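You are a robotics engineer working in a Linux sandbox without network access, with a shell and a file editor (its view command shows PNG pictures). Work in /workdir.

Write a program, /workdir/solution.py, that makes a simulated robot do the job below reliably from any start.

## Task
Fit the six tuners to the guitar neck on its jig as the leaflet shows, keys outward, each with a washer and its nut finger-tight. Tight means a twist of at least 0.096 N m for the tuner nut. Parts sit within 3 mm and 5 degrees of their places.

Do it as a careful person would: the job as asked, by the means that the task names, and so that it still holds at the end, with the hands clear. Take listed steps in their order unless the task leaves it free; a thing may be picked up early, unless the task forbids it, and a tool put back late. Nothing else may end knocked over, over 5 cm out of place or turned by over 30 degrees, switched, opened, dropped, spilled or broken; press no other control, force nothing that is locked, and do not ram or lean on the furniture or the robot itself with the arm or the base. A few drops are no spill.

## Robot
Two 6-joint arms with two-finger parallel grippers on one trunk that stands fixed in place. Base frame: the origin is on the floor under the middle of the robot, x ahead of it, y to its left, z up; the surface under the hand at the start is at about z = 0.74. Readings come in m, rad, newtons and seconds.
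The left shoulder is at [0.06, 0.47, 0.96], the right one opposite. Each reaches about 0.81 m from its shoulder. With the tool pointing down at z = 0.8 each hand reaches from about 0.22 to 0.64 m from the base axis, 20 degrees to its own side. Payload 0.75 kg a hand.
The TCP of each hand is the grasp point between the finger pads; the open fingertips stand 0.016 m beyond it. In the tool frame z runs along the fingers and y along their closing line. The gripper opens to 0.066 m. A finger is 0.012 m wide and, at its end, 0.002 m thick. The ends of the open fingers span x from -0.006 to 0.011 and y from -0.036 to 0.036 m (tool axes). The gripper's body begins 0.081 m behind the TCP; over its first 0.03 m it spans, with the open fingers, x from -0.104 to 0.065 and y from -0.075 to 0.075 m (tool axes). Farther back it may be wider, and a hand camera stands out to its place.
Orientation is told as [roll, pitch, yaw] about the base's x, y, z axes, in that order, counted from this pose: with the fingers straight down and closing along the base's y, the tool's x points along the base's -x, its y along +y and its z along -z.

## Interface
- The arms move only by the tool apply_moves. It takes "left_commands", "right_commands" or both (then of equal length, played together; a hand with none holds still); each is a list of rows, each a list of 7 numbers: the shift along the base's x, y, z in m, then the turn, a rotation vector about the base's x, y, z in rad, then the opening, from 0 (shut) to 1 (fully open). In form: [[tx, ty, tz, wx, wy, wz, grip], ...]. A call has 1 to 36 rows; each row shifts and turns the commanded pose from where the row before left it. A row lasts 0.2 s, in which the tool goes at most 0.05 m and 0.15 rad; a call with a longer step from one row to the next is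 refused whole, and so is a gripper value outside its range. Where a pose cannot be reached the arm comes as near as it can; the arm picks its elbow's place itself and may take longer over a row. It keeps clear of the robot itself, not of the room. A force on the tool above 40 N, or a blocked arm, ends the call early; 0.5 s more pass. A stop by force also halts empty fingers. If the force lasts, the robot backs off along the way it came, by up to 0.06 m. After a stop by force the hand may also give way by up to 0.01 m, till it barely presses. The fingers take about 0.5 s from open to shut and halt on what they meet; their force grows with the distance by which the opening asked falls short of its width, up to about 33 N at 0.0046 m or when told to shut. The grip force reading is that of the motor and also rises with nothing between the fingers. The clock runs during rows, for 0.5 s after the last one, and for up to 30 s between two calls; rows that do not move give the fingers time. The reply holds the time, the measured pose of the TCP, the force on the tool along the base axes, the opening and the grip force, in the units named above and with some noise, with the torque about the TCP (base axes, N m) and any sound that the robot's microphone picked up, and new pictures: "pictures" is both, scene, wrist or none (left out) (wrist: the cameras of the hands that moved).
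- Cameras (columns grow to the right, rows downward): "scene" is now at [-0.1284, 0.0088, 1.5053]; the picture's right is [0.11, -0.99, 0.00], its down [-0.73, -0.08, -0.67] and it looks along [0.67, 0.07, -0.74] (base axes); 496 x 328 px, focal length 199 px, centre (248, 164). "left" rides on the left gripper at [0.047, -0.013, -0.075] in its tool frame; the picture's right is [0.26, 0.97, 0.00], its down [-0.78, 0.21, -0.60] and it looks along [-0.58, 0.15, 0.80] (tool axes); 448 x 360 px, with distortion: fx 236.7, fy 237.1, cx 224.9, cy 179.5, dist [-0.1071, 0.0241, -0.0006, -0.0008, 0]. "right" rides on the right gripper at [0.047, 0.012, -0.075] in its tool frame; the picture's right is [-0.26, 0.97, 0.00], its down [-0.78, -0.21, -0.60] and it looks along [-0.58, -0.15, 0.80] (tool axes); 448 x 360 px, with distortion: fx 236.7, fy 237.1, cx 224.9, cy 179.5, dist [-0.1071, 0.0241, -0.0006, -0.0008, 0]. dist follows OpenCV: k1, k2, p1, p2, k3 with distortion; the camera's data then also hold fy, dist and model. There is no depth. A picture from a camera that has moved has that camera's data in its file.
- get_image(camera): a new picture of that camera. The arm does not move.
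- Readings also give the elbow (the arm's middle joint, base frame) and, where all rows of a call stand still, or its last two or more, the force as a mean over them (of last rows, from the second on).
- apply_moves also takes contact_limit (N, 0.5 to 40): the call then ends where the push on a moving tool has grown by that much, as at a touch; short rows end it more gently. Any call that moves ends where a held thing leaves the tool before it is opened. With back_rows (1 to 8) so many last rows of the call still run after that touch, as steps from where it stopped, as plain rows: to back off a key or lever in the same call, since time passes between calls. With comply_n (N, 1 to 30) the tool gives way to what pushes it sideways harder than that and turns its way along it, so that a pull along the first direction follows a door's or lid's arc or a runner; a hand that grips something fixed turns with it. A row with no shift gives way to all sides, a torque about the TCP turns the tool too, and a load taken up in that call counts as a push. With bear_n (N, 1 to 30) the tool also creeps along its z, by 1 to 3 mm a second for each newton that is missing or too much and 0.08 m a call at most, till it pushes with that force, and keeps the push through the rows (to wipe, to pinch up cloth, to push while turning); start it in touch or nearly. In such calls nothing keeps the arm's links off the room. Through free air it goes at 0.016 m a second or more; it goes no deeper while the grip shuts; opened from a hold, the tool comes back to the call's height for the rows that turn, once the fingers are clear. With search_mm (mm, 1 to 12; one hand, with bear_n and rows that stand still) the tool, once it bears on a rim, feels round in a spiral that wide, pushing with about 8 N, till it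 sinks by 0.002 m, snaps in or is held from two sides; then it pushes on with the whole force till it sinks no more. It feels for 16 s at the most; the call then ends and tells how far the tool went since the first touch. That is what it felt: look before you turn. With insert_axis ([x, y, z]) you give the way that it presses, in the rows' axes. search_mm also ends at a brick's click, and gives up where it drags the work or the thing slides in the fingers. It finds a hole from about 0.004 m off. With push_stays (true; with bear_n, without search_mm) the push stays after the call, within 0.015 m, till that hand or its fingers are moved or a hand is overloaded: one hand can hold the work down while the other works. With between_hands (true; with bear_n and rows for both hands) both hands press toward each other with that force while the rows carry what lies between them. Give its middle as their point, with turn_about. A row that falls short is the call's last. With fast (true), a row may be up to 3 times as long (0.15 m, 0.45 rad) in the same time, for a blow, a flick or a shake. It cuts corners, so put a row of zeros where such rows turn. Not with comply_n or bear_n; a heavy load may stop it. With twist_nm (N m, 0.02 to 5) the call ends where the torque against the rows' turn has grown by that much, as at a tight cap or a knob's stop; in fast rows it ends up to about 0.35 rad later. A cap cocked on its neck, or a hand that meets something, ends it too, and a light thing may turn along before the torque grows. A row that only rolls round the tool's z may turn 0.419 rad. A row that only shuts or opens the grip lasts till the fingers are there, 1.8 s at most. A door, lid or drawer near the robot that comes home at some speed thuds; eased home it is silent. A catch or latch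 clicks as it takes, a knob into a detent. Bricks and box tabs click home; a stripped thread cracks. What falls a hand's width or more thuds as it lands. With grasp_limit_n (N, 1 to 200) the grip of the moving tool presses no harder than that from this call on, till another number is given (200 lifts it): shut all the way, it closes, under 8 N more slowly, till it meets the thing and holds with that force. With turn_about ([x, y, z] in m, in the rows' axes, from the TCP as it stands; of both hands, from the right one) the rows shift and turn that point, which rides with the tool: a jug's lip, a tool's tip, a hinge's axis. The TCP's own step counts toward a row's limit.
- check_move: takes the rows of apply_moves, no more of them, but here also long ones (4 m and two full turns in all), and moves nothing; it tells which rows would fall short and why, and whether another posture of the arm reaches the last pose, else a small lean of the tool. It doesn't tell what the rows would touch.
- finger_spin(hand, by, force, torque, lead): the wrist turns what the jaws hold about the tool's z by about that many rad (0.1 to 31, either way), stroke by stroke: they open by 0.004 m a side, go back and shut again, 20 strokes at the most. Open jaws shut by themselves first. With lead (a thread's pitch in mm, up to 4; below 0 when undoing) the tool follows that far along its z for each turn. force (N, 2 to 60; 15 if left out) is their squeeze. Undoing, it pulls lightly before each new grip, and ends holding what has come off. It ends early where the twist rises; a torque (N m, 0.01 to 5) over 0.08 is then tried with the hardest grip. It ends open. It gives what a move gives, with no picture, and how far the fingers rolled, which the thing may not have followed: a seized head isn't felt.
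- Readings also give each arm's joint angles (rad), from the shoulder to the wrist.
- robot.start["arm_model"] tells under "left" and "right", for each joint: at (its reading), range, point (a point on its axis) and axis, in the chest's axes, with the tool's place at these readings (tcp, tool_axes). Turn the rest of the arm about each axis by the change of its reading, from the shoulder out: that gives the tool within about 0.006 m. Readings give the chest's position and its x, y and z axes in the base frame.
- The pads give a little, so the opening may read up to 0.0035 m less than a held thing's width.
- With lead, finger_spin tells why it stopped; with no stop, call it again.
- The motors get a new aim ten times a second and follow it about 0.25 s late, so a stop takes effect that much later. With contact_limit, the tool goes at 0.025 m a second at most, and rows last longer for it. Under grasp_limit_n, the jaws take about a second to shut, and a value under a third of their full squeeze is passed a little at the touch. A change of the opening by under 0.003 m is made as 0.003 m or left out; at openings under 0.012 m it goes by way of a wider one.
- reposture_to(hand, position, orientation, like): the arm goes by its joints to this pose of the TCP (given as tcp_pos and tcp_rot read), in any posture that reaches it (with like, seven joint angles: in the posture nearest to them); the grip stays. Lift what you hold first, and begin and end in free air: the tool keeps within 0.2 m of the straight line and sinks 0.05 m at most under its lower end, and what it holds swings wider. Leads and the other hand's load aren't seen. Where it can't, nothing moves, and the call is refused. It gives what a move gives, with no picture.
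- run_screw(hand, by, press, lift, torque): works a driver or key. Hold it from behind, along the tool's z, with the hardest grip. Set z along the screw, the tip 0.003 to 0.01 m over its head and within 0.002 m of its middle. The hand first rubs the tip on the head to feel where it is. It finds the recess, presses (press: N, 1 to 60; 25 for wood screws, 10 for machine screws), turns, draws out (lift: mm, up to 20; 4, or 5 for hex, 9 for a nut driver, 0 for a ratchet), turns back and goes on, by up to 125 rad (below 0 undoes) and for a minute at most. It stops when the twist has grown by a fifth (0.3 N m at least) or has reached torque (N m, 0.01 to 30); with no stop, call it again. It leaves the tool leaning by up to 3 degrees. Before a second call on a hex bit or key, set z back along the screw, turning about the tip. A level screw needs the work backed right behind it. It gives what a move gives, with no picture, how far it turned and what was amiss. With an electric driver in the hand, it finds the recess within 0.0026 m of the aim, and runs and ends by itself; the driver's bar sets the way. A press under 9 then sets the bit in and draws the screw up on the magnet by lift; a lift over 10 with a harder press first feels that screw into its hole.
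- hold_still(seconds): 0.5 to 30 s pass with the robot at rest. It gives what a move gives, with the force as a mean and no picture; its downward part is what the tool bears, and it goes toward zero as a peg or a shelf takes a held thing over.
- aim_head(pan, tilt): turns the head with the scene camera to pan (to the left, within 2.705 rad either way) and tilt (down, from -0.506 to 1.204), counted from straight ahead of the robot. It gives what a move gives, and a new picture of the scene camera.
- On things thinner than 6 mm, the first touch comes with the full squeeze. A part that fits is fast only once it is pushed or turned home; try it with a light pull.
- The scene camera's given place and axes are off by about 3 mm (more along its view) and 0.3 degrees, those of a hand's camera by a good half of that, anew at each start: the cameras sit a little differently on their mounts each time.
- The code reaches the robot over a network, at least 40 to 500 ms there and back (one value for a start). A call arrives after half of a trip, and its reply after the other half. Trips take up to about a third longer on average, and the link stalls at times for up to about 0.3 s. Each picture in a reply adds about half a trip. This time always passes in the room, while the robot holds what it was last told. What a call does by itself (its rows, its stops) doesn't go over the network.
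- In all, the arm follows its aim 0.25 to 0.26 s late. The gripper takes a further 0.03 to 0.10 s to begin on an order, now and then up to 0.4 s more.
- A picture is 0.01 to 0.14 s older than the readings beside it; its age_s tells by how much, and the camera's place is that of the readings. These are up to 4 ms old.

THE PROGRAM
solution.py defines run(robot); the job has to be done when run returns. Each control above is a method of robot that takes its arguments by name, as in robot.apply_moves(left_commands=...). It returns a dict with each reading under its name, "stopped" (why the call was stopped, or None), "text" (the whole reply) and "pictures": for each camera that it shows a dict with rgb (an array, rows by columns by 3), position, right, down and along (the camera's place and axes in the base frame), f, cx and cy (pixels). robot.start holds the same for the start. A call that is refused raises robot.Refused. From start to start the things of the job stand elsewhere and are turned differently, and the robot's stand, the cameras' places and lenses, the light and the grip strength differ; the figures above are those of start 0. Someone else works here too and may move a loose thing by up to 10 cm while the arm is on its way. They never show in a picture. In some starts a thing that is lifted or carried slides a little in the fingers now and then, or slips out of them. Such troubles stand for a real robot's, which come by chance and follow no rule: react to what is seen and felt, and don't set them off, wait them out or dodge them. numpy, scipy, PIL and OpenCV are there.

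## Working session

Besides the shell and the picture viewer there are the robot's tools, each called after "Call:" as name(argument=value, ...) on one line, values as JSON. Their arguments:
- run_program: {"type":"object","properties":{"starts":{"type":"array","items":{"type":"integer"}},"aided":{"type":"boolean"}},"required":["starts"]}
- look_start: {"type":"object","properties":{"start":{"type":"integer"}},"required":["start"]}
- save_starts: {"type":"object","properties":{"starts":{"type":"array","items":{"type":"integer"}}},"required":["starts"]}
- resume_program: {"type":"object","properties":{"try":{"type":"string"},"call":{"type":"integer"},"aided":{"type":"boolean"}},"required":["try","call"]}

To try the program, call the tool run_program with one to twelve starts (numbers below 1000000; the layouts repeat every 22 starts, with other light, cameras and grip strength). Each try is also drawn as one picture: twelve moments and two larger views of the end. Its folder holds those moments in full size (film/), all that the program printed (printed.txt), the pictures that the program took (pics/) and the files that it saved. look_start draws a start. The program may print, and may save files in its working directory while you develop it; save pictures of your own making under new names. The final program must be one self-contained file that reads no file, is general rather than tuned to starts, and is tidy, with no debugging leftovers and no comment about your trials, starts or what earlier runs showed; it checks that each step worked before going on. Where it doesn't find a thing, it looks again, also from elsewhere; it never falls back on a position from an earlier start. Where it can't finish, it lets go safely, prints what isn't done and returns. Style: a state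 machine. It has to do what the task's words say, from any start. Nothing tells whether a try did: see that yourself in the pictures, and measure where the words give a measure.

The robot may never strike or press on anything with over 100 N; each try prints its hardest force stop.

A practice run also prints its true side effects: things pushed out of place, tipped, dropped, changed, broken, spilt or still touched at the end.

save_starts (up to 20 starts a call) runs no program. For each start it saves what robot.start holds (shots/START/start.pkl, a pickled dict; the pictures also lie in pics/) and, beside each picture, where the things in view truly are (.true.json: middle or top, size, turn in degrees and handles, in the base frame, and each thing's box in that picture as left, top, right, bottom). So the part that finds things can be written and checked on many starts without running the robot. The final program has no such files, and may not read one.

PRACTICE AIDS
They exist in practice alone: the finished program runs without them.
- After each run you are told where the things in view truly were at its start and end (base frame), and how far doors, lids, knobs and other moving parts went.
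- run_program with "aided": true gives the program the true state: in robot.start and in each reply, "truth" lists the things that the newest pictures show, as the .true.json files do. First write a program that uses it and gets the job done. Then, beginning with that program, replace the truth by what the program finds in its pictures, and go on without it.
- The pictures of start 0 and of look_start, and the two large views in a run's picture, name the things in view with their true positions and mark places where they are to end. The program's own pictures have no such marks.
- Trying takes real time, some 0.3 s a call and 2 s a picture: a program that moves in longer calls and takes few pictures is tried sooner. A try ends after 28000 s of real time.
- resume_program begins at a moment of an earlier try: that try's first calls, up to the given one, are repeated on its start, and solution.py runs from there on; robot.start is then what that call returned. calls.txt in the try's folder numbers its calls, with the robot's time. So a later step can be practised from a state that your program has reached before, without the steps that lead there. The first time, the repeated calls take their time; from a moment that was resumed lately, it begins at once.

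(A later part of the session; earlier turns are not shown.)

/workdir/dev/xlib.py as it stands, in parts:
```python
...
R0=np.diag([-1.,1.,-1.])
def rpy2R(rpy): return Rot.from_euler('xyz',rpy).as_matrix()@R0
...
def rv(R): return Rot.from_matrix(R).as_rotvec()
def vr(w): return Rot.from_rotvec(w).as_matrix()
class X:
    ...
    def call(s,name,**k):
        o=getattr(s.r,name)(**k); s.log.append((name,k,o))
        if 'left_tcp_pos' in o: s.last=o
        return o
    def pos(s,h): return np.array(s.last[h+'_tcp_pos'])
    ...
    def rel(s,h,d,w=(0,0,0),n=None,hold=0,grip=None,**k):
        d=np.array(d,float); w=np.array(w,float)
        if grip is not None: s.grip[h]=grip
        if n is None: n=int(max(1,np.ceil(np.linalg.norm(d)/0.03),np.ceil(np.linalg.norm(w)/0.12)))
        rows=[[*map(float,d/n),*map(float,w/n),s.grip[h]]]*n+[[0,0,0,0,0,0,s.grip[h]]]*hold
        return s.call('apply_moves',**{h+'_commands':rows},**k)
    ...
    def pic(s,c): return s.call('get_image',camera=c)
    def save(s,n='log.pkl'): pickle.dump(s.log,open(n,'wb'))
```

View /workdir/v/a.png

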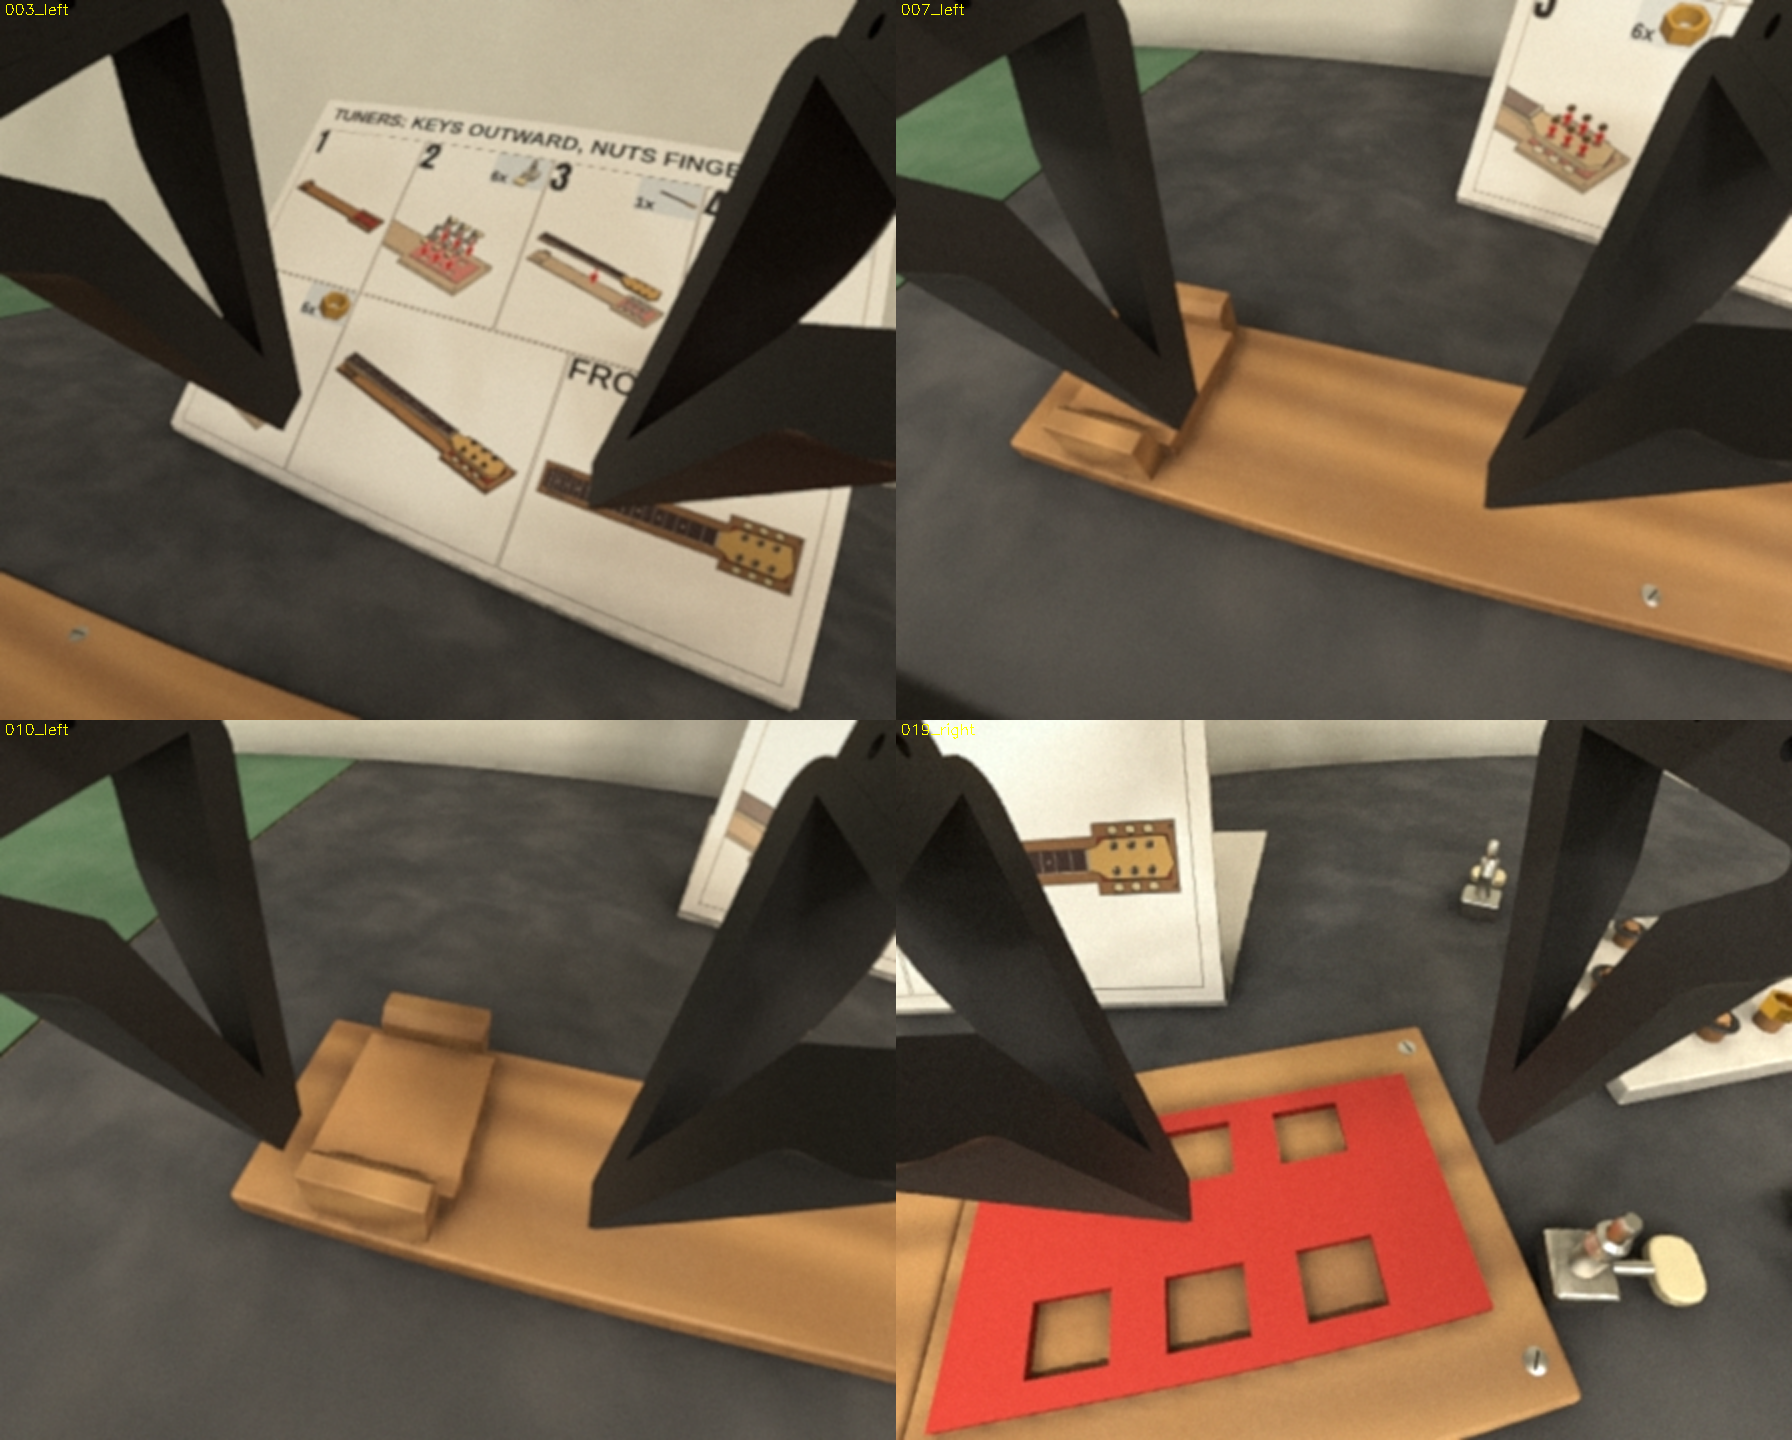

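View /workdir/v/b.png

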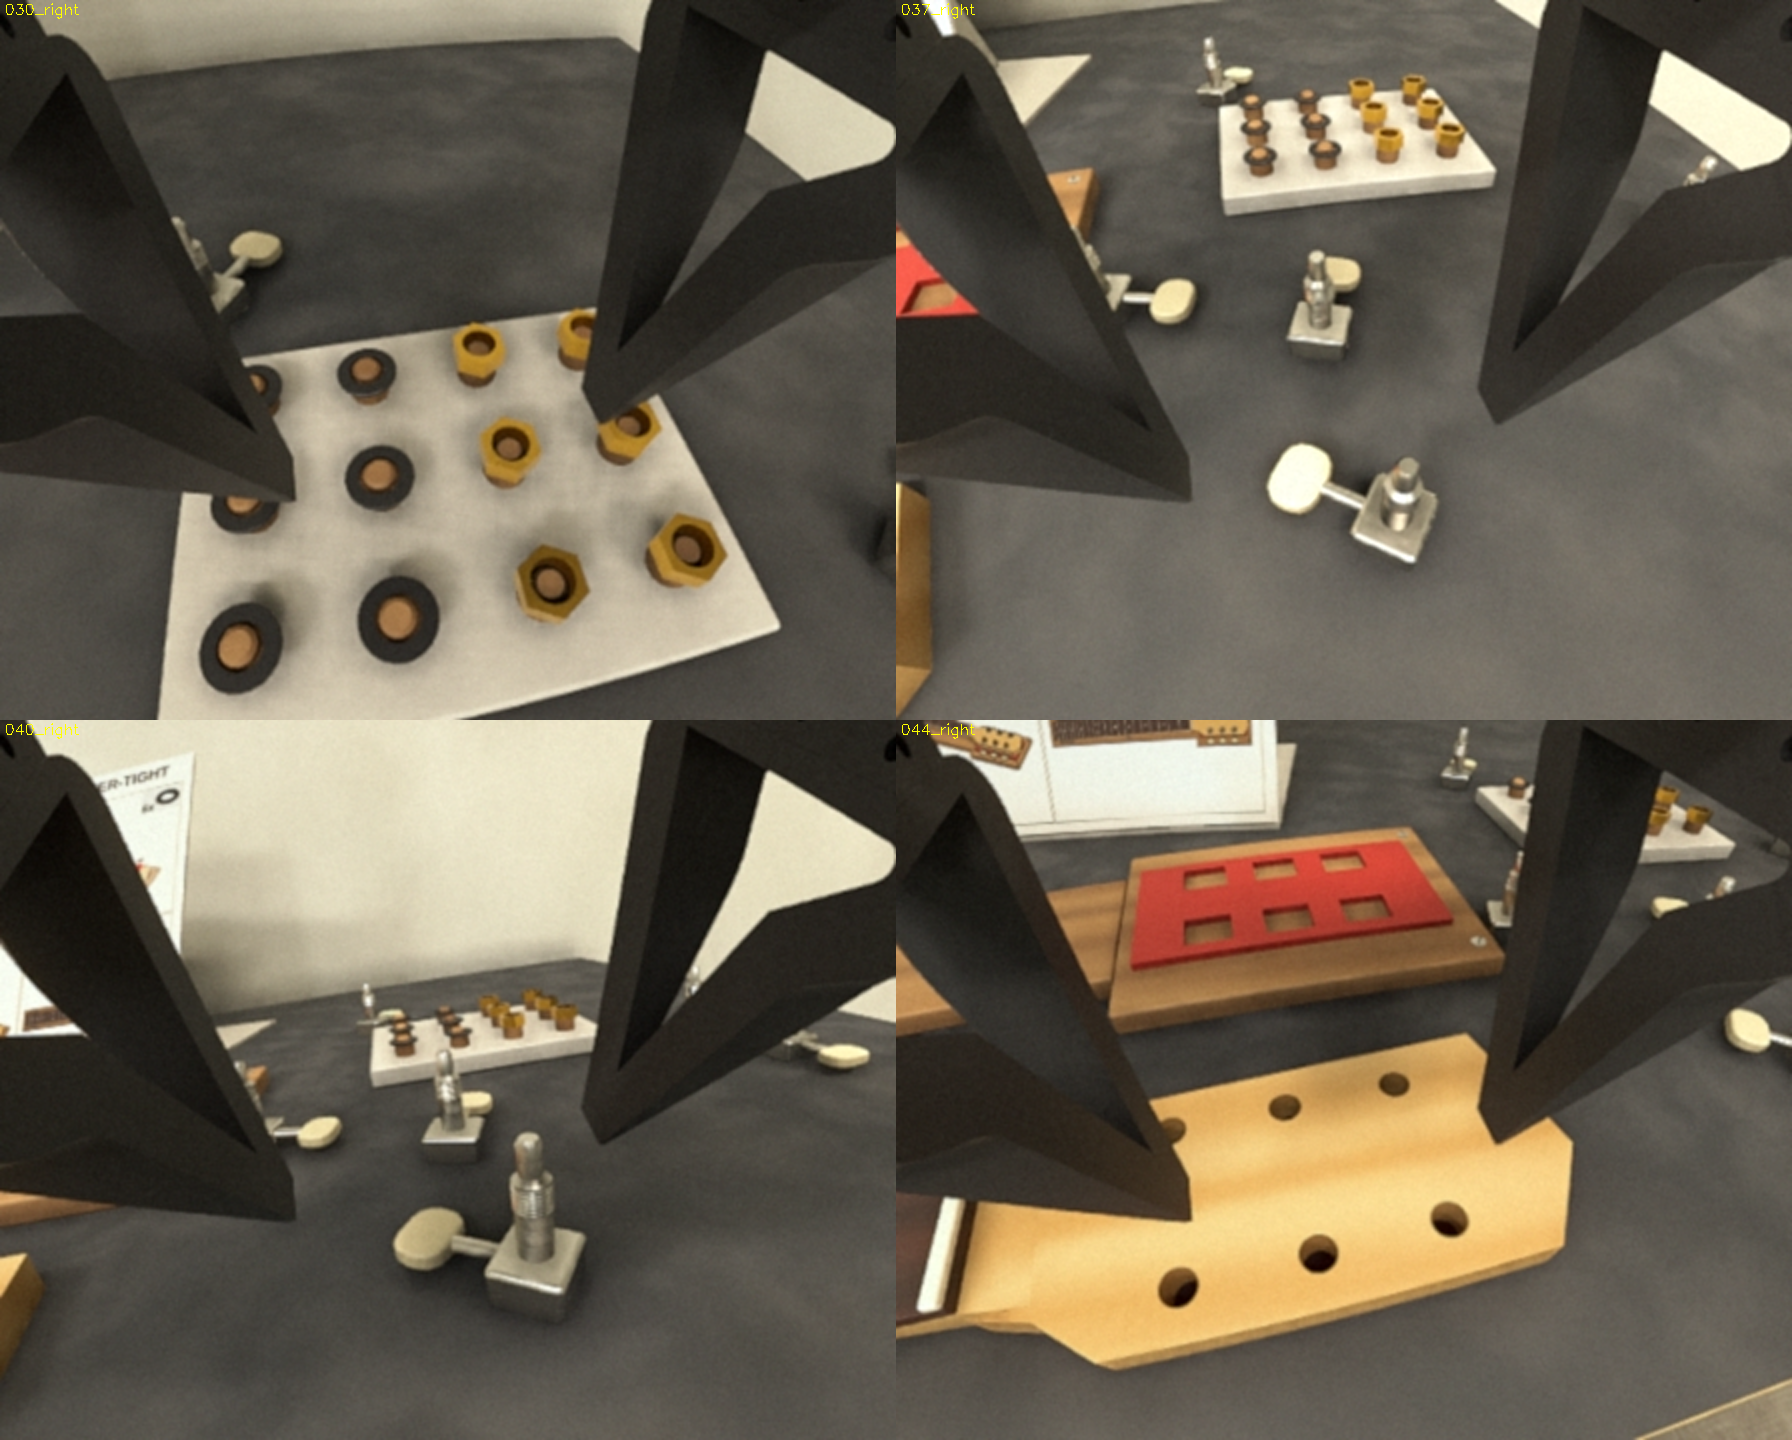

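```bash
cd /workdir/dev && cat > kin.py <<'EOF'
class Kin:
    def __init__(s,m,chest):
        i=[0,1,3,4,5,6]
        s.q0=np.array(m['at'])[i]; s.P=np.array(m['point'])[i]+chest; A=np.array(m['axis'])[i]; s.A=A/np.linalg.norm(A,axis=1)[:,None]
        s.p0=np.array(m['tcp'])+chest; u,_,v=np.linalg.svd(np.array(m['tool_axes']).T); s.R0=u@v
        s.rng=np.array(m['range'])[i]
    def fk(s,q,jac=False):
        R=np.eye(3); t=np.zeros(3); ax=[]; pt=[]
        for j in range(6):
            ax.append(R@s.A[j]); pt.append(R@s.P[j]+t)
            r=vr(s.A[j]*(q[j]-s.q0[j])); t=t+R@(s.P[j]-r@s.P[j]); R=R@r
        p=R@s.p0+t; Rt=R@s.R0
        if not jac: return p,Rt
        ax=np.array(ax); return p,Rt,np.vstack([np.cross(ax,p-np.array(pt)).T,ax.T])
    def ik(s,p,R,q):
        q=np.array(q,float)
        for _ in range(30):
            a,B,J=s.fk(q,True); e=np.r_[p-a,rv(R@B.T)]
            if np.abs(e).max()<1e-7: break
            d=np.linalg.solve(J.T@J+1e-8*np.eye(6),J.T@e); q+=d*min(1,0.5/np.abs(d).max())
        return q
def qof(o,h): return np.array(o[h+'_joint angles'])[[0,1,3,4,5,6]]
EOF
cat > a1.py <<'EOF'
exec(open('xlib.py').read()); exec(open('kin.py').read())
import sys
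np.set_printoptions(suppress=True,linewidth=200,precision=1)
L=pickle.load(open(sys.argv[1],'rb')); st=L[0][2]; h='right'
K=Kin(st['arm_model'][h],np.array([0,0,0.96]))
pc=np.array(st[h+'_tcp_pos']); Rc=rpy2R(st[h+'_tcp_rot'])
for n,k,o in L[1:]:
    if h+'_commands' not in k: continue
    for r in k[h+'_commands']: pc=pc+r[:3]; Rc=vr(r[3:6])@Rc
    q=qof(o,h); p,R,J=K.fk(q,True); qm=K.ik(np.array(o[h+'_tcp_pos']),rpy2R(o[h+'_tcp_rot']),q); qc=K.ik(pc,Rc,q)
    tau=J.T@np.r_[o[h+'_ft_force'],o[h+'_moment']]
    print((p-o[h+'_tcp_pos'])*1e3,'cmd-q',(qc-qm)*1e3,'tau',np.array2string(tau,precision=2))
EOF
python3 a1.py ../runs/003_start0/log.pkl
```

```text
[-0.1 -0.1 -0.1] cmd-q [ -0.1   7.  -31.5   9.9  19.2   0.1] tau [-0.35  2.15  4.42 -0.11  3.38 -0.16]
[-0.1  0.1 -0.3] cmd-q [  0.2   8.3 -33.6   8.   17.7   1. ] tau [-0.16  1.97  4.23 -0.11  3.39  0.01]
[ 0.  -0.2 -0. ] cmd-q [ -3.7   5.3 -26.9   5.4  10.3  -5.5] tau [0.52 1.93 4.47 0.17 3.93 0.14]
[-0.6  0.2 -0.7] cmd-q [ -6.8   0.7 -16.8   9.3  13.3  -9.3] tau [ 0.73  0.26  1.24  0.32  1.22 -0.01]
[-0.1  0.2  0.3] cmd-q [  1.1  -4.8  -5.7 -15.5  -4.4   3.2] tau [-0.22  2.33  4.63 -0.    3.88  0.16]
[-0.4  0.1 -0.6] cmd-q [  7.8 -24.    0.6 -17.7  -1.   12.8] tau [-0.23 -1.48 -4.02 -0.05 -3.56 -0.07]
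[0.3 0.5 0.2] cmd-q [ -3.8 -12.3 -34.9  -0.1  21.4   4.4] tau [ 0.41  1.96  1.27  0.05  0.19 -0.16]
[ 0.2 -0.   0.2] cmd-q [ -6.6 -18.3 -27.4   2.5  10.  -11.6] tau [0.38 2.33 1.48 0.12 0.32 0.09]
[-0.2 -0.1 -0.6] cmd-q [ -2.2  11.7 -33.6  -0.6  11.   -4.3] tau [0.1  1.91 4.32 0.03 3.42 0.11]
[0.3 0.2 0.2] cmd-q [  2.   10.1 -31.7  -2.4  16.3   2.4] tau [ 0.02  1.02  3.83  0.05  3.29 -0.03]
[-0.2 -0.1  0.2] cmd-q [ 6.3 -8.7  4.1  3.3 -3.3  3.9] tau [ 0.14  0.27 -2.84  0.04 -1.81 -0.09]
[0.3 0.5 0.5] cmd-q [  3.7 -11.    5.1   9.8  -7.4  -4.8] tau [-0.45  0.05 -3.02 -0.19 -1.85 -0.05]
[-0.3 -0.1  0.1] cmd-q [-0.1 11.6  5.2  9.6 -8.9 -3.7] tau [ 0.57 -1.1  -1.07  0.27 -0.18  0.08]
[0.  0.1 0.5] cmd-q [-1.4 15.2 -3.7  6.3  2.4 -2.8] tau [ 0.25 -1.33 -1.08  0.07 -0.18  0.01]
[-0.5 -0.1 -0.4] cmd-q [ 3.1  8.6 -1.5 -0.3 -4.   6.8] tau [ 0.39 -1.41 -2.4  -0.4  -0.27 -0.05]
[-0.3  0.3  0. ] cmd-q [ 3.1  2.8 -4.1 10.6 -3.7 -2.3] tau [ 0.12  0.25 -1.71 -0.41 -0.34 -0.15]
[-0.4  0.3 -0.1] cmd-q [  0.2  14.8 -29.4  14.    5.8 -10.1] tau [0.08 0.44 3.14 0.08 2.11 0.11]
[-0.2 -0.  -0.6] cmd-q [ -1.5  12.6 -27.7  18.    5.4 -22.7] tau [-0.17  0.71  3.32 -0.09  2.16  0.04]
[-0.3  0.2 -0.2] cmd-q [ -5.9  -5.9   9.8   5.5  -5.7 -10.7] tau [ 0.07 -0.07 -2.45  0.12 -1.65  0.09]
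```

```bash
cd /workdir/dev && cat > e2.py <<'EOF'
def run(robot):
    x=X(robot); h='right'; st=robot.start
    K=Kin(st['arm_model'][h],np.array([0,0,0.96]))
    C={'p':x.pos(h),'R':x.R(h)}
    def cmd(p,R,**k):
        o=x.rel(h,p-C['p'],rv(R@C['R'].T),**k); C['p']=p.copy(); C['R']=R.copy(); return o
    try:
        cmd(np.array([0.5,-0.13,0.86]),R0,hold=1)
        for i in range(3): x.call('hold_still',seconds=3.0)
        q0=K.ik(C['p'],C['R'],qof(x.last,h))
        for j in range(6):
            seq=list(range(1,9))+list(range(7,-9,-1))+list(range(-7,1))
            for s in seq:
                q=q0.copy(); q[j]+=s*0.005
                cmd(*K.fk(q),n=1)
        for rep in range(3):
            cmd(np.array([0.45,-0.2,0.9]) if rep!=1 else np.array([0.55,-0.1,0.84]),R0)
            cmd(np.array([0.5,-0.13,0.86]),R0)
            x.rel(h,[0,0,0],n=3)
            x.call('hold_still',seconds=5.0)
        print(x.last['text'])
    finally:
        x.save()
EOF
cat xlib.py kin.py e2.py > ../solution.py
```

```text
(no output)
```

Call:
run_program(starts=[0,1])

```text
start 0: the program ran to its end; ended at 198 s after 208 calls; force stops 0; side effects: none; picture: runs/004_start0/film.png
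truly, at the start (base frame, m): guitar neck middle [0.379, 0.163, 0.754], turned -88.0 degrees; tuner middle [0.489, -0.468, 0.762], turned -85.0 degrees; tuner middle [0.569, -0.462, 0.762], turned 33.0 degrees; fibre washer middle [0.616, -0.27, 0.761], turned -91.0 degrees; tuner middle [0.502, -0.208, 0.762], turned -17.0 degrees; fibre washer middle [0.65, -0.271, 0.761], turned -91.0 degrees; tuner middle [0.483, -0.285, 0.762], turned 69.0 degrees; fibre washer middle [0.581, -0.303, 0.761], turned -91.0 degrees; tuner middle [0.4, -0.276, 0.762], turned 143.0 degrees; fibre washer middle [0.615, -0.304, 0.761], turned -91.0 degrees; tuner middle [0.72, -0.256, 0.762], turned 58.0 degrees; fibre washer middle [0.649, -0.305, 0.761], turned -91.0 degrees; tuner nut middle [0.58, -0.337, 0.763], turned -91.0 degrees; tuner nut middle [0.614, -0.338, 0.763], turned -91.0 degrees; tuner nut middle [0.648, -0.339, 0.763], turned -91.0 degrees; tuner nut middle [0.579, -0.371, 0.763], turned -91.0 degrees
truly, at the end (base frame, m): guitar neck middle [0.379, 0.163, 0.754], turned -88.0 degrees; tuner middle [0.489, -0.468, 0.762], turned -85.0 degrees; tuner middle [0.569, -0.462, 0.762], turned 33.0 degrees; tuner middle [0.502, -0.208, 0.762], turned -17.0 degrees; fibre washer middle [0.65, -0.271, 0.761], turned -91.0 degrees; tuner middle [0.483, -0.285, 0.762], turned 69.0 degrees; tuner middle [0.4, -0.276, 0.762], turned 143.0 degrees; fibre washer middle [0.615, -0.304, 0.761], turned -91.0 degrees; tuner middle [0.72, -0.256, 0.762], turned 58.0 degrees; tuner nut middle [0.647, -0.373, 0.763], turned -91.0 degrees; peg board middle [0.614, -0.321, 0.752], turned -91.0 degrees; tuner leaflet middle [0.793, 0.088, 0.873], turned -102.0 degrees
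time: 197.6
left_tcp_pos: [0.2819, 0.0651, 1.0513]
left_tcp_rot: [0.017, 0.013, -0.002]
left_ft_force: [0.3, -1.1, 0.3]
left_mean force: [0.09, -0.18, 0.01]
left_moment: [-0.03, -0.01, -0.03]
left_opening: 0.0659
left_grasp_force: 0.1
left_joint angles: [1.068, 0.386, 0.0, 1.068, 0.003, 1.709, 1.065]
left_elbow: [0.1411, 0.3229, 1.2161]
right_tcp_pos: [0.488, -0.1398, 0.8594]
right_tcp_rot: [-0.007, -0.003, 0.0]
right_ft_force: [-8.9, -6.2, 0.1]
right_mean force: [-9.61, -8.09, 0.14]
right_moment: [0.01, -0.1, 0.1]
right_opening: 0.0659
right_grasp_force: 0.0
right_joint angles: [0.66, 0.766, 0.0, 1.061, -0.007, 1.318, 0.661]
right_elbow: [0.258, -0.316, 1.1351]
chest position: [-0.0, -0.0, 0.9598]
chest axes: [[1.0, 0.0, 0.0], [0.0, 1.0, 0.0], [0.0, 0.0, 1.0]]
head pan, tilt: [0.112, 0.833]

start 1: the program ran to its end; ended at 228 s after 208 calls; force stops 0; side effects: none; picture: runs/004_start1/film.png
truly, at the start (base frame, m): guitar neck middle [0.348, 0.151, 0.754], turned -93.0 degrees; tuner middle [0.695, -0.251, 0.762], turned 125.0 degrees; fibre washer middle [0.533, -0.182, 0.761], turned -91.0 degrees; tuner middle [0.307, -0.289, 0.762], turned 9.0 degrees; fibre washer middle [0.567, -0.183, 0.761], turned -91.0 degrees; tuner middle [0.409, -0.438, 0.762], turned 70.0 degrees; fibre washer middle [0.601, -0.184, 0.761], turned -91.0 degrees; tuner middle [0.365, -0.317, 0.762], turned 168.0 degrees; fibre washer middle [0.532, -0.216, 0.761], turned -91.0 degrees; tuner middle [0.434, -0.366, 0.762], turned -119.0 degrees; fibre washer middle [0.566, -0.217, 0.761], turned -91.0 degrees; tuner middle [0.588, -0.389, 0.762], turned 11.0 degrees; fibre washer middle [0.6, -0.218, 0.761], turned -91.0 degrees; tuner nut middle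 [0.531, -0.25, 0.763], turned -91.0 degrees; tuner nut middle [0.565, -0.251, 0.763], turned -91.0 degrees; tuner nut middle [0.599, -0.252, 0.763], turned -91.0 degrees
truly, at the end (base frame, m): guitar neck middle [0.348, 0.151, 0.754], turned -93.0 degrees; tuner middle [0.695, -0.251, 0.762], turned 125.0 degrees; fibre washer middle [0.533, -0.182, 0.761], turned -91.0 degrees; tuner middle [0.307, -0.289, 0.762], turned 9.0 degrees; fibre washer middle [0.567, -0.183, 0.761], turned -91.0 degrees; tuner middle [0.409, -0.438, 0.762], turned 70.0 degrees; fibre washer middle [0.601, -0.184, 0.761], turned -91.0 degrees; tuner middle [0.365, -0.317, 0.762], turned 168.0 degrees; fibre washer middle [0.532, -0.216, 0.761], turned -91.0 degrees; tuner middle [0.434, -0.366, 0.762], turned -119.0 degrees; fibre washer middle [0.566, -0.217, 0.761], turned -91.0 degrees; tuner middle [0.588, -0.389, 0.762], turned 11.0 degrees; fibre washer middle [0.6, -0.218, 0.761], turned -91.0 degrees; tuner nut middle [0.599, -0.252, 0.763], turned -91.0 degrees; tuner nut middle [0.53, -0.284, 0.763], turned -91.0 degrees; tuner nut middle [0.564, -0.285, 0.763], turned -91.0 degrees
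time: 227.7
left_tcp_pos: [0.3417, 0.0889, 0.9908]
left_tcp_rot: [0.019, 0.012, -0.004]
left_ft_force: [-0.1, 0.5, 0.6]
left_mean force: [0.02, -0.13, -0.04]
left_moment: [0.02, 0.0, -0.02]
left_opening: 0.066
left_grasp_force: 0.1
left_joint angles: [0.934, 0.428, 0.0, 1.201, -0.002, 1.534, 0.93]
left_elbow: [0.1659, 0.3258, 1.208]
right_tcp_pos: [0.4879, -0.1399, 0.8616]
right_tcp_rot: [0.0, 0.002, 0.002]
right_ft_force: [-8.4, -7.1, 0.4]
right_mean force: [-9.44, -8.05, 0.2]
right_moment: [0.04, -0.1, 0.11]
right_opening: 0.066
right_grasp_force: 0.1
right_joint angles: [0.656, 0.763, 0.0, 1.059, 0.002, 1.321, 0.654]
right_elbow: [0.2581, -0.3171, 1.136]
chest position: [-0.0002, 0.0002, 0.96]
chest axes: [[1.0, 0.0, 0.0], [0.0, 1.0, 0.0], [0.0, 0.0, 1.0]]
head pan, tilt: [-0.063, 1.009]
```

```bash
cd /workdir/dev && python3 -c "import matplotlib; print(matplotlib.__version__)"; cat > plot.py <<'EOF'
import numpy as np,cv2
def plot(series,W=420,H=260,title='',dots=True):
    im=np.full((H,W,3),255,np.uint8)
    xs=np.concatenate([s[0] for s in series]); ys=np.concatenate([s[1] for s in series])
    x0,x1,y0,y1=xs.min(),xs.max()+1e-9,ys.min(),ys.max()+1e-9
    f=lambda x,y:(int(10+(x-x0)/(x1-x0)*(W-20)),int(H-18-(y-y0)/(y1-y0)*(H-38)))
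    cv2.line(im,f(x0,0),f(x1,0),(200,200,200)); cv2.line(im,f(0,y0),f(0,y1),(200,200,200))
    for s,c in zip(series,[(200,0,0),(0,0,220),(0,140,0),(0,0,0),(200,0,200),(0,160,200)]*3):
        P=[f(a,b) for a,b in zip(s[0],s[1])]
        if len(s)<3:
            for a,b in zip(P,P[1:]): cv2.line(im,a,b,c,1,cv2.LINE_AA)
        if dots:
            for a in P: cv2.circle(im,a,2,c,-1)
    cv2.putText(im,f'{title} x[{x0:.1f},{x1:.1f}] y[{y0:.1f},{y1:.1f}]',(4,13),0,0.42,(0,0,0))
    return im
def grid(ims,cols):
    while len(ims)%cols: ims.append(ims[0]*0)
    return np.vstack([np.hstack(ims[i:i+cols]) for i in range(0,len(ims),cols)])
EOF
cat > a2.py <<'EOF'
exec(open('xlib.py').read()); exec(open('kin.py').read())
from plot import *
np.set_printoptions(suppress=True,linewidth=200,precision=1)
D=[]
for f in ('004_start0','004_start1'):
    L=pickle.load(open(f'../runs/{f}/log.pkl','rb')); st=L[0][2]; h='right'
    K=Kin(st['arm_model'][h],np.array([0,0,0.96]))
    pc=np.array(st[h+'_tcp_pos']); Rc=rpy2R(st[h+'_tcp_rot']); Q=[]
    for n,k,o in L[1:]:
        for r in k.get(h+'_commands',[]): pc=pc+r[:3]; Rc=vr(r[3:6])@Rc
        q=qof(o,h); qm=K.ik(np.array(o[h+'_tcp_pos']),rpy2R(o[h+'_tcp_rot']),q); qc=K.ik(pc,Rc,q)
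        Q.append(np.r_[qc,qm,q]*1e3)
    Q=np.array(Q); D.append(Q)
    for i in [0,1,2,3]+list(range(len(Q)-12,len(Q))): print(i,L[i+1][0],Q[i,:6]-Q[i,6:12],Q[i,6:12]-Q[i,12:], L[i+1][2]['right_ft_force'])
ims=[]
for j in range(6):
    s=slice(3+32*j,4+32*(j+1))
    ims.append(plot([(Q[s,j]-Q[3,j],Q[s,6+j]-Q[3,j]) for Q in D],title=f'j{j}'))
cv2.imwrite('../v/a.png',grid(ims,3))
EOF
python3 a2.py
```

```text
0 apply_moves [ -2.3  11.4 -29.8   8.5   9.5   1. ] [ 0.   0.1 -0.2 -1.   1.2 -0.1] [-12.4, -9.9, 0.5]
1 hold_still [ -1.8  10.7 -28.1   6.9   9.7   1.8] [-0.4  0.8  0.1  0.6 -1.  -0.9] [-11.3, -9.0, 0.3]
2 hold_still [ -2.3  10.9 -28.5   8.1  11.5   1. ] [ 0.1 -1.4  1.4  1.4 -2.7 -0.1] [-9.8, -7.6, 0.6]
3 hold_still [ -3.   10.1 -27.    8.1  10.8   0.3] [ 0.8 -0.6  1.9  1.4 -2.   0.5] [-6.9, -4.8, 0.2]
196 apply_moves [ -5.9 -15.9 -11.    7.7   9.5 -13.5] [ 0.3 -0.9  0.7 -0.2 -1.3 -0. ] [9.2, 7.5, -1.4]
197 apply_moves [  4.5   7.4 -31.5   7.3  13.6   3. ] [-0.7  0.1 -0.6  0.2  1.2 -0.1] [-11.9, -9.5, 0.8]
198 apply_moves [  4.6   5.3 -25.7   6.9  12.7   1.2] [-0.9 -0.8  0.6  0.6 -2.  -0.3] [-12.5, -10.4, 0.1]
199 hold_still [  2.6   4.4 -23.7   8.9  12.6  -0.2] [ 1.1 -1.9  2.6 -1.4 -1.8  1.1] [-9.3, -8.1, -0.2]
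200 apply_moves [  -6.1   58.6 -117.6    8.7   52.3   -8.2] [ -0.3 -12.2  26.7  -1.3 -13.6   0.2] [-5.8, -3.6, 1.6]
201 apply_moves [   3.2   38.2 -110.2    8.4   53.1   -0.9] [ 0.6  1.4 -1.9 -0.9  1.6  1.7] [14.0, 9.0, -1.9]
202 apply_moves [   2.7   43.  -119.6    9.2   57.1   -1.6] [ 1.1 -0.4  0.5 -1.7 -0.3  0.5] [13.8, 9.7, -1.9]
203 hold_still [   2.5   44.5 -119.8    7.8   55.5   -1.4] [-0.7 -0.  -1.3 -0.3  1.2  0.3] [10.6, 8.0, -1.8]
204 apply_moves [ -8.9  31.7 -70.6   7.3  27.9 -15.5] [ 0.2 -1.4  1.3  0.1  1.3 -0.1] [9.1, 8.2, -0.8]
205 apply_moves [  -2.3   69.6 -133.8    8.6   60.2   -4.4] [ 0.  -1.1  0.7 -1.1 -0.5  0.3] [-10.6, -9.5, 0.3]
206 apply_moves [  -2.1   67.5 -129.1    8.6   57.7   -4.3] [-0.1  0.1  1.  -1.1  0.1  0.2] [-10.8, -9.5, 0.4]
207 hold_still [  -1.9   66.3 -126.6    7.6   58.3   -3.8] [-0.3 -0.8  0.5 -0.1 -0.6 -0.3] [-8.9, -6.2, 0.1]
0 apply_moves [ -4.1  17.  -40.9  -1.1  20.9   1.2] [ 0.9 -2.3  1.6  1.6 -3.1 -0.2] [-13.5, -9.4, -0.1]
1 hold_still [ -3.5  15.4 -37.2  -1.1  18.9  -0.3] [ 0.3 -0.7  1.9  1.6 -1.1  1.2] [-11.1, -7.5, 0.1]
2 hold_still [ -3.2  13.9 -33.7  -0.4  17.6  -0.1] [-0.  -1.2 -0.6 -1.1  0.2  1. ] [-9.2, -5.8, -0.4]
3 hold_still [ -2.6  13.3 -32.8  -1.3  18.    0.7] [ 0.4 -0.6  0.5 -0.3 -0.2  0.2] [-8.3, -6.2, 0.0]
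196 apply_moves [ -9.7 -14.6   0.   -0.1   2.3  -9.6] [ 1.1 -0.1 -0.4 -1.5  0.9  1.1] [9.4, 7.9, -1.9]
197 apply_moves [  6.1  17.8 -38.4  -0.8  16.2   8.3] [-1.3  0.9 -2.9  1.3  1.6 -0.4] [-11.8, -9.7, 0.7]
198 apply_moves [  5.4  13.6 -30.1   0.4  13.7   5.3] [-0.6  1.1 -0.2  0.1  1.1  0.6] [-11.8, -10.4, 0.8]
199 hold_still [  4.3  12.8 -28.    0.   15.1   5.3] [ 0.5 -0.2 -0.3 -1.5 -0.3  0.6] [-8.4, -6.9, -0.2]
200 apply_moves [ -4.8  35.4 -64.2  -0.9  24.4  -4.9] [  0.5  15.7 -35.   -0.7  17.9   1.9] [-6.5, -4.5, 1.6]
201 apply_moves [  0.6  32.8 -97.7   0.2  47.    0.6] [ 1.2  0.8 -2.6 -1.7  0.8  0.3] [13.8, 9.7, -2.1]
202 apply_moves [   0.9   37.5 -108.5   -0.3   51.     1.1] [-1.1  0.2 -0.8 -1.2 -0.3 -0.1] [14.2, 10.9, -1.9]
203 hold_still [  -0.3   40.8 -111.3   -1.1   51.1    2.1] [ 0.1 -0.1 -1.  -0.4  1.7 -1.1] [11.3, 7.3, -2.4]
204 apply_moves [ -3.2  25.2 -52.   -2.3  14.9  -2.3] [-0.4  0.2 -0.5  0.8  0.4 -0.1] [9.4, 8.5, -1.3]
205 apply_moves [   2.1   75.6 -135.1   -0.2   56.     4.2] [-0.3  0.1 -2.2 -1.3  0.8 -0.3] [-11.2, -8.6, -0.1]
206 apply_moves [   2.1   71.8 -129.9   -1.3   56.5    2.4] [-0.3 -1.1  1.6 -0.2 -1.7  1.5] [-11.2, -9.9, 0.0]
207 hold_still [   1.3   69.6 -125.    -1.3   53.9    3.6] [ 0.5 -0.9  0.7 -0.2  0.9 -0.7] [-8.4, -7.1, 0.4]Traceback (most recent call last):
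  File "<string>", line 1, in <module>
    import matplotlib; print(matplotlib.__version__)
    ^^^^^^^^^^^^^^^^^
ModuleNotFoundError: No module named 'matplotlib'
```

View /workdir/v/a.png

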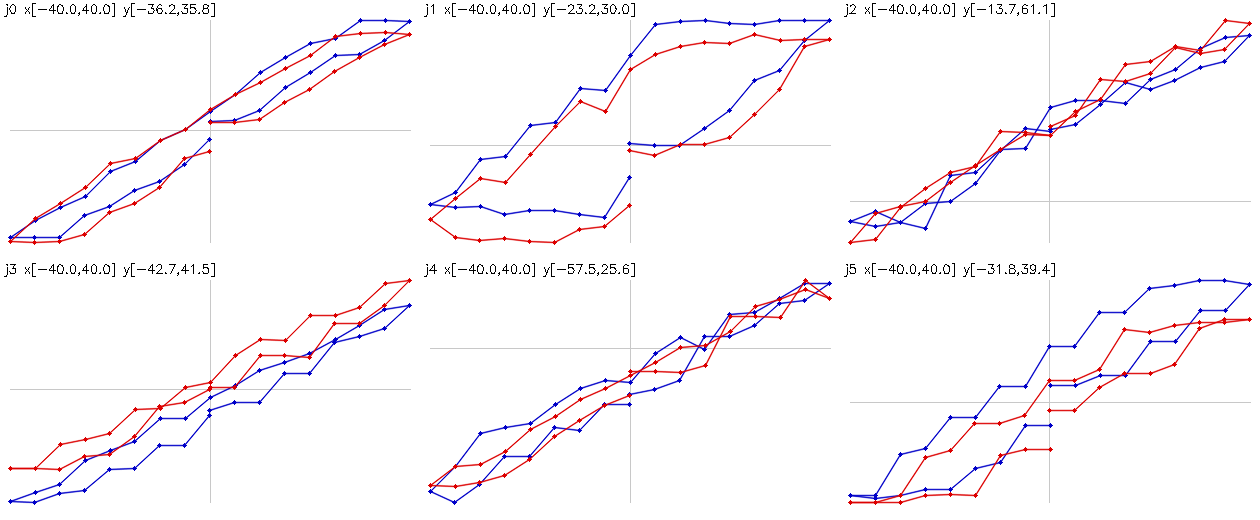

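```bash
cd /workdir/dev && cat > a3.py <<'EOF'
exec(open('xlib.py').read()); exec(open('kin.py').read())
import json
np.set_printoptions(suppress=True,linewidth=200,precision=3)
SR=np.array([0.06,-0.47]); SL=np.array([0.06,0.47])
for i in range(20):
    s=pickle.load(open(f'../shots/{i}/start.pkl','rb')); p=s['pictures']['scene']
    im=p['rgb'].astype(float); r=(im[...,0]>2.2*im[...,1])&(im[...,0]>70)
    v,u=np.nonzero(r); d=p['along']+np.outer((u+.5-p['cx'])/p['f'],p['right'])+np.outer((v+.5-p['cy'])/p['f'],p['down'])
    P=p['position']+d*((0.76-p['position'][2])/d[:,2])[:,None]
    m=np.median(P,0); P=P[np.linalg.norm(P-m,axis=1)<0.1]; c=P.mean(0)[:2]; w,V=np.linalg.eigh(np.cov(P[:,:2].T))
    T={}
    for cc in ('scene','left','right'):
        for t in json.load(open(f'../shots/{i}/pics/000_{cc}.true.json'))['things']: T[(t['name'],tuple(t['centre']))]=t
    w=np.array([t['centre'][:2] for t in T.values() if t['name'] in('fibre washer','tuner nut')]+[[np.nan]*2])
    tu=np.array([t['centre'][:2] for t in T.values() if t['name']=='tuner'])
    N=np.linalg.norm
    print(i,'plate',c,'yaw %.0f'%np.degrees(np.arctan(V[0,1]/V[1,1])),'R %.2f L %.2f'%(N(c-SR),N(c-SL)),'tray R %.2f-%.2f L %.2f'%(N(w-SR,axis=1)[:-1].min(initial=9),N(w-SR,axis=1)[:-1].max(initial=0),N(w-SL,axis=1)[:-1].min(initial=9)),'tun R',np.sort(N(tu-SR,axis=1)).round(2))
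m=s['arm_model']['right']; P=np.array(m['point']); print(N(P[3]-P[1]),N(P[5]-P[3]),N(np.array(m['tcp'])-P[5]))
EOF
python3 a3.py
```

```text
0 plate [ 0.543 -0.086] yaw -0 R 0.62 L 0.74 tray R 0.53-0.62 L 0.93 tun R [0.39 0.43 0.46 0.51 0.51 0.69]
1 plate [ 0.487 -0.035] yaw 0 R 0.61 L 0.66 tray R 0.52-0.61 L 0.81 tun R [0.31 0.34 0.35 0.39 0.53 0.67]
2 plate [0.446 0.11 ] yaw -0 R 0.70 L 0.53 tray R 0.56-0.61 L 0.66 tun R [0.35 0.45 0.47 0.54 0.55 0.7 ]
3 plate [ 0.494 -0.04 ] yaw -2 R 0.61 L 0.67 tray R 0.54-0.66 L 0.89 tun R [0.37 0.38 0.4  0.43 0.44 0.51]
4 plate [ 0.434 -0.083] yaw -0 R 0.54 L 0.67 tray R 0.51-0.61 L 0.86 tun R [0.24 0.31 0.37 0.4  0.44 0.53]
5 plate [ 0.441 -0.091] yaw -1 R 0.54 L 0.68 tray R 0.45-0.54 L 0.81 tun R [0.25 0.35 0.36 0.42 0.67 0.68]
6 plate [0.387 0.115] yaw -0 R 0.67 L 0.48 tray R 0.49-0.61 L 0.68 tun R [0.25 0.34 0.41 0.52 0.67]
7 plate [ 0.384 -0.036] yaw 1 R 0.54 L 0.60 tray R 0.39-0.51 L 0.77 tun R [0.23 0.32 0.35 0.4  0.61 0.65]
8 plate [0.431 0.066] yaw -0 R 0.65 L 0.55 tray R 0.51-0.60 L 0.68 tun R [0.45 0.48 0.56 0.69 0.69 0.75]
9 plate [ 0.436 -0.089] yaw -1 R 0.54 L 0.67 tray R 0.49-0.58 L 0.89 tun R [0.29 0.34 0.34 0.54 0.65 0.71]
10 plate [0.386 0.112] yaw 0 R 0.67 L 0.48 tray R 0.57-0.65 L 0.71 tun R [0.31 0.38 0.39 0.44 0.53 0.7 ]
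11 plate [ 0.388 -0.037] yaw -0 R 0.54 L 0.60 tray R 0.42-0.51 L 0.77 tun R [0.28 0.29 0.4  0.54 0.6  0.67]
12 plate [0.431 0.017] yaw 1 R 0.61 L 0.59 tray R 9.00-0.00 L 9.00 tun R [0.28 0.33 0.38 0.39 0.54 0.7 ]
13 plate [0.541 0.013] yaw -0 R 0.68 L 0.66 tray R 0.54-0.63 L 0.77 tun R [0.41 0.45 0.49 0.61 0.73 0.85]
14 plate [0.436 0.064] yaw 1 R 0.65 L 0.55 tray R 0.49-0.59 L 0.69 tun R [0.36 0.44 0.48 0.56 0.58 0.66]
15 plate [0.483 0.061] yaw -0 R 0.68 L 0.59 tray R 0.56-0.65 L 0.74 tun R [0.42 0.45 0.47 0.49 0.66 0.68]
16 plate [ 0.485 -0.041] yaw 3 R 0.60 L 0.66 tray R 0.54-0.63 L 0.88 tun R [0.36 0.42 0.43 0.43 0.66 0.74]
17 plate [0.386 0.02 ] yaw -0 R 0.59 L 0.56 tray R 0.49-0.59 L 0.74 tun R [0.24 0.31 0.34 0.41 0.42 0.67]
18 plate [ 0.39  -0.038] yaw -1 R 0.54 L 0.61 tray R 0.41-0.52 L 0.75 tun R [0.23 0.23 0.28 0.34 0.68]
19 plate [0.439 0.013] yaw -1 R 0.61 L 0.59 tray R 0.48-0.58 L 0.74 tun R [0.32 0.35 0.45 0.46 0.46 0.73]
0.3058081097682009 0.3000624101749501 0.19973517466885998
```

```bash
cd /workdir/dev && cat > arm0.py <<'EOF'
def Rz(a): c,s=np.cos(a),np.sin(a); return np.array([[c,-s,0],[s,c,0],[0,0,1.]])
def Ry(a): c,s=np.cos(a),np.sin(a); return np.array([[c,0,s],[0,1.,0],[-s,0,c]])
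def att(psi,pitch): return Rz(psi)@Ry(pitch)@R0
def wrap(a): return (a+np.pi)%(2*np.pi)-np.pi
L1,L2,L3=0.30594,0.300,0.1997
SH={'right':np.array([0.06,-0.47,0.96]),'left':np.array([0.06,0.47,0.96])}
def ik(h,p,R):
    w=p-L3*R[:,2]-SH[h]; d=np.linalg.norm(w); c=(d*d-L1*L1-L2*L2)/(2*L1*L2)
    e=np.arccos(np.clip(c,-1,1)); q0=np.arctan2(w[1],w[0]); a=np.arctan2(np.hypot(w[0],w[1]),w[2])-np.arctan2(L2*np.sin(e),L1+L2*np.cos(e))
    M=(Rz(q0)@Ry(a+e)).T@R
    return np.array([q0,a,e,np.arctan2(M[1,2],M[0,2]),np.arccos(np.clip(M[2,2],-1,1)),np.arctan2(M[2,1],-M[2,0])]),d
def fk(h,q):
    A=Rz(q[0])@Ry(q[1]); B=A@Ry(q[2]); R=B@Rz(q[3])@Ry(q[4])@Rz(q[5])
    return SH[h]+L1*A[:,2]+L2*B[:,2]+L3*R[:,2],R
def ok(h,p,R,dmax=0.59):
    q,d=ik(h,p,R); return 0.2<d<dmax and abs(q[5])<2.98 and abs(q[3])<2 and 0.3<q[4]<2.1
class Arm:
    def __init__(s,x,h): s.x=x; s.h=h; s.p=x.pos(h); s.R=R0.copy()
    def play(s,poses,grip=None,**k):
        if grip is not None: s.x.grip[s.h]=grip
        rows=[]
        for p,R in poses:
            rows.append([*map(float,p-s.p),*map(float,rv(R@s.R.T)),s.x.grip[s.h]]); s.p=p; s.R=R
        while rows:
            o=s.x.call('apply_moves',**{s.h+'_commands':rows[:36]},**k); rows=rows[36:]
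            if o['stopped']: print('stopped',o['stopped'])
        return o
    def joint(s,p,R,**k):
        a=ik(s.h,s.p,s.R)[0]; b=ik(s.h,np.array(p),R)[0]; n=int(max(1,np.ceil(np.abs(b-a).sum()/0.12),np.ceil(np.linalg.norm(p-s.p)/0.03)))
        P=[fk(s.h,a+(b-a)*i/n) for i in range(1,n+1)]
        for i,(pp,RR) in enumerate(P): pp[2]=max(pp[2],s.p[2]+(p[2]-s.p[2])*(i+1)/n)
        return s.play(P,**k)
def find_plate(p):
    im=p['rgb'].astype(float); r=(im[...,0]>2.2*im[...,1])&(im[...,0]>70)
    v,u=np.nonzero(r); d=p['along']+np.outer((u+.5-p['cx'])/p['f'],p['right'])+np.outer((v+.5-p['cy'])/p['f'],p['down'])
    P=p['position']+d*((0.76-p['position'][2])/d[:,2])[:,None]
    m=np.median(P,0); return P[np.linalg.norm(P-m,axis=1)<0.1].mean(0)
EOF
cat > e3.py <<'EOF'
def run(robot):
    x=X(robot); A={h:Arm(x,h) for h in ('left','right')}
    rng=np.random.default_rng(1)
    home={'left':np.array([0.3,0.5,0.95]),'right':np.array([0.3,-0.5,0.95])}
    try:
        for h in A: A[h].joint(home[h],R0)
        o=x.call('aim_head',pan=0.0,tilt=0.9); c=find_plate(o['pictures']['scene']); print('plate',c)
        tray=np.mean([t['centre'] for t in robot.start['truth'] if t['name'] in('fibre washer','tuner nut')],0)
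        for h in ('right','left'):
            a=A[h]
            a.joint(home[h],att(0,-0.7))
            for g in (1.0,0.75,0.5,0.25,0.0,1.0):
                x.rel(h,[0,0,0],n=4,grip=g); x.pic(h)
            for name,t,N in (('plate',c,22),('tray',tray,10))[:2 if h=='right' else 1]:
                poses=[]
                while len(poses)<N:
                    R=att(rng.uniform(-np.pi,np.pi),rng.uniform(-0.3,0.75)); look=R@np.array([-0.52,0,0.85])
                    p=t+rng.normal(0,0.012,3)*[1,1,0]-look*rng.uniform(0.07,0.12)
                    if p[2]>0.825 and ok(h,p,R): poses.append((p,R))
                poses.sort(key=lambda pr:ik(h,*pr)[0][5])
                for p,R in poses:
                    a.joint(p,R); x.pic(h); x.log[-1][1]['tag']=name
            a.joint(home[h],R0)
    finally:
        x.save()
EOF
cat xlib.py arm0.py e3.py > ../solution.py
```

```text
(no output)
```

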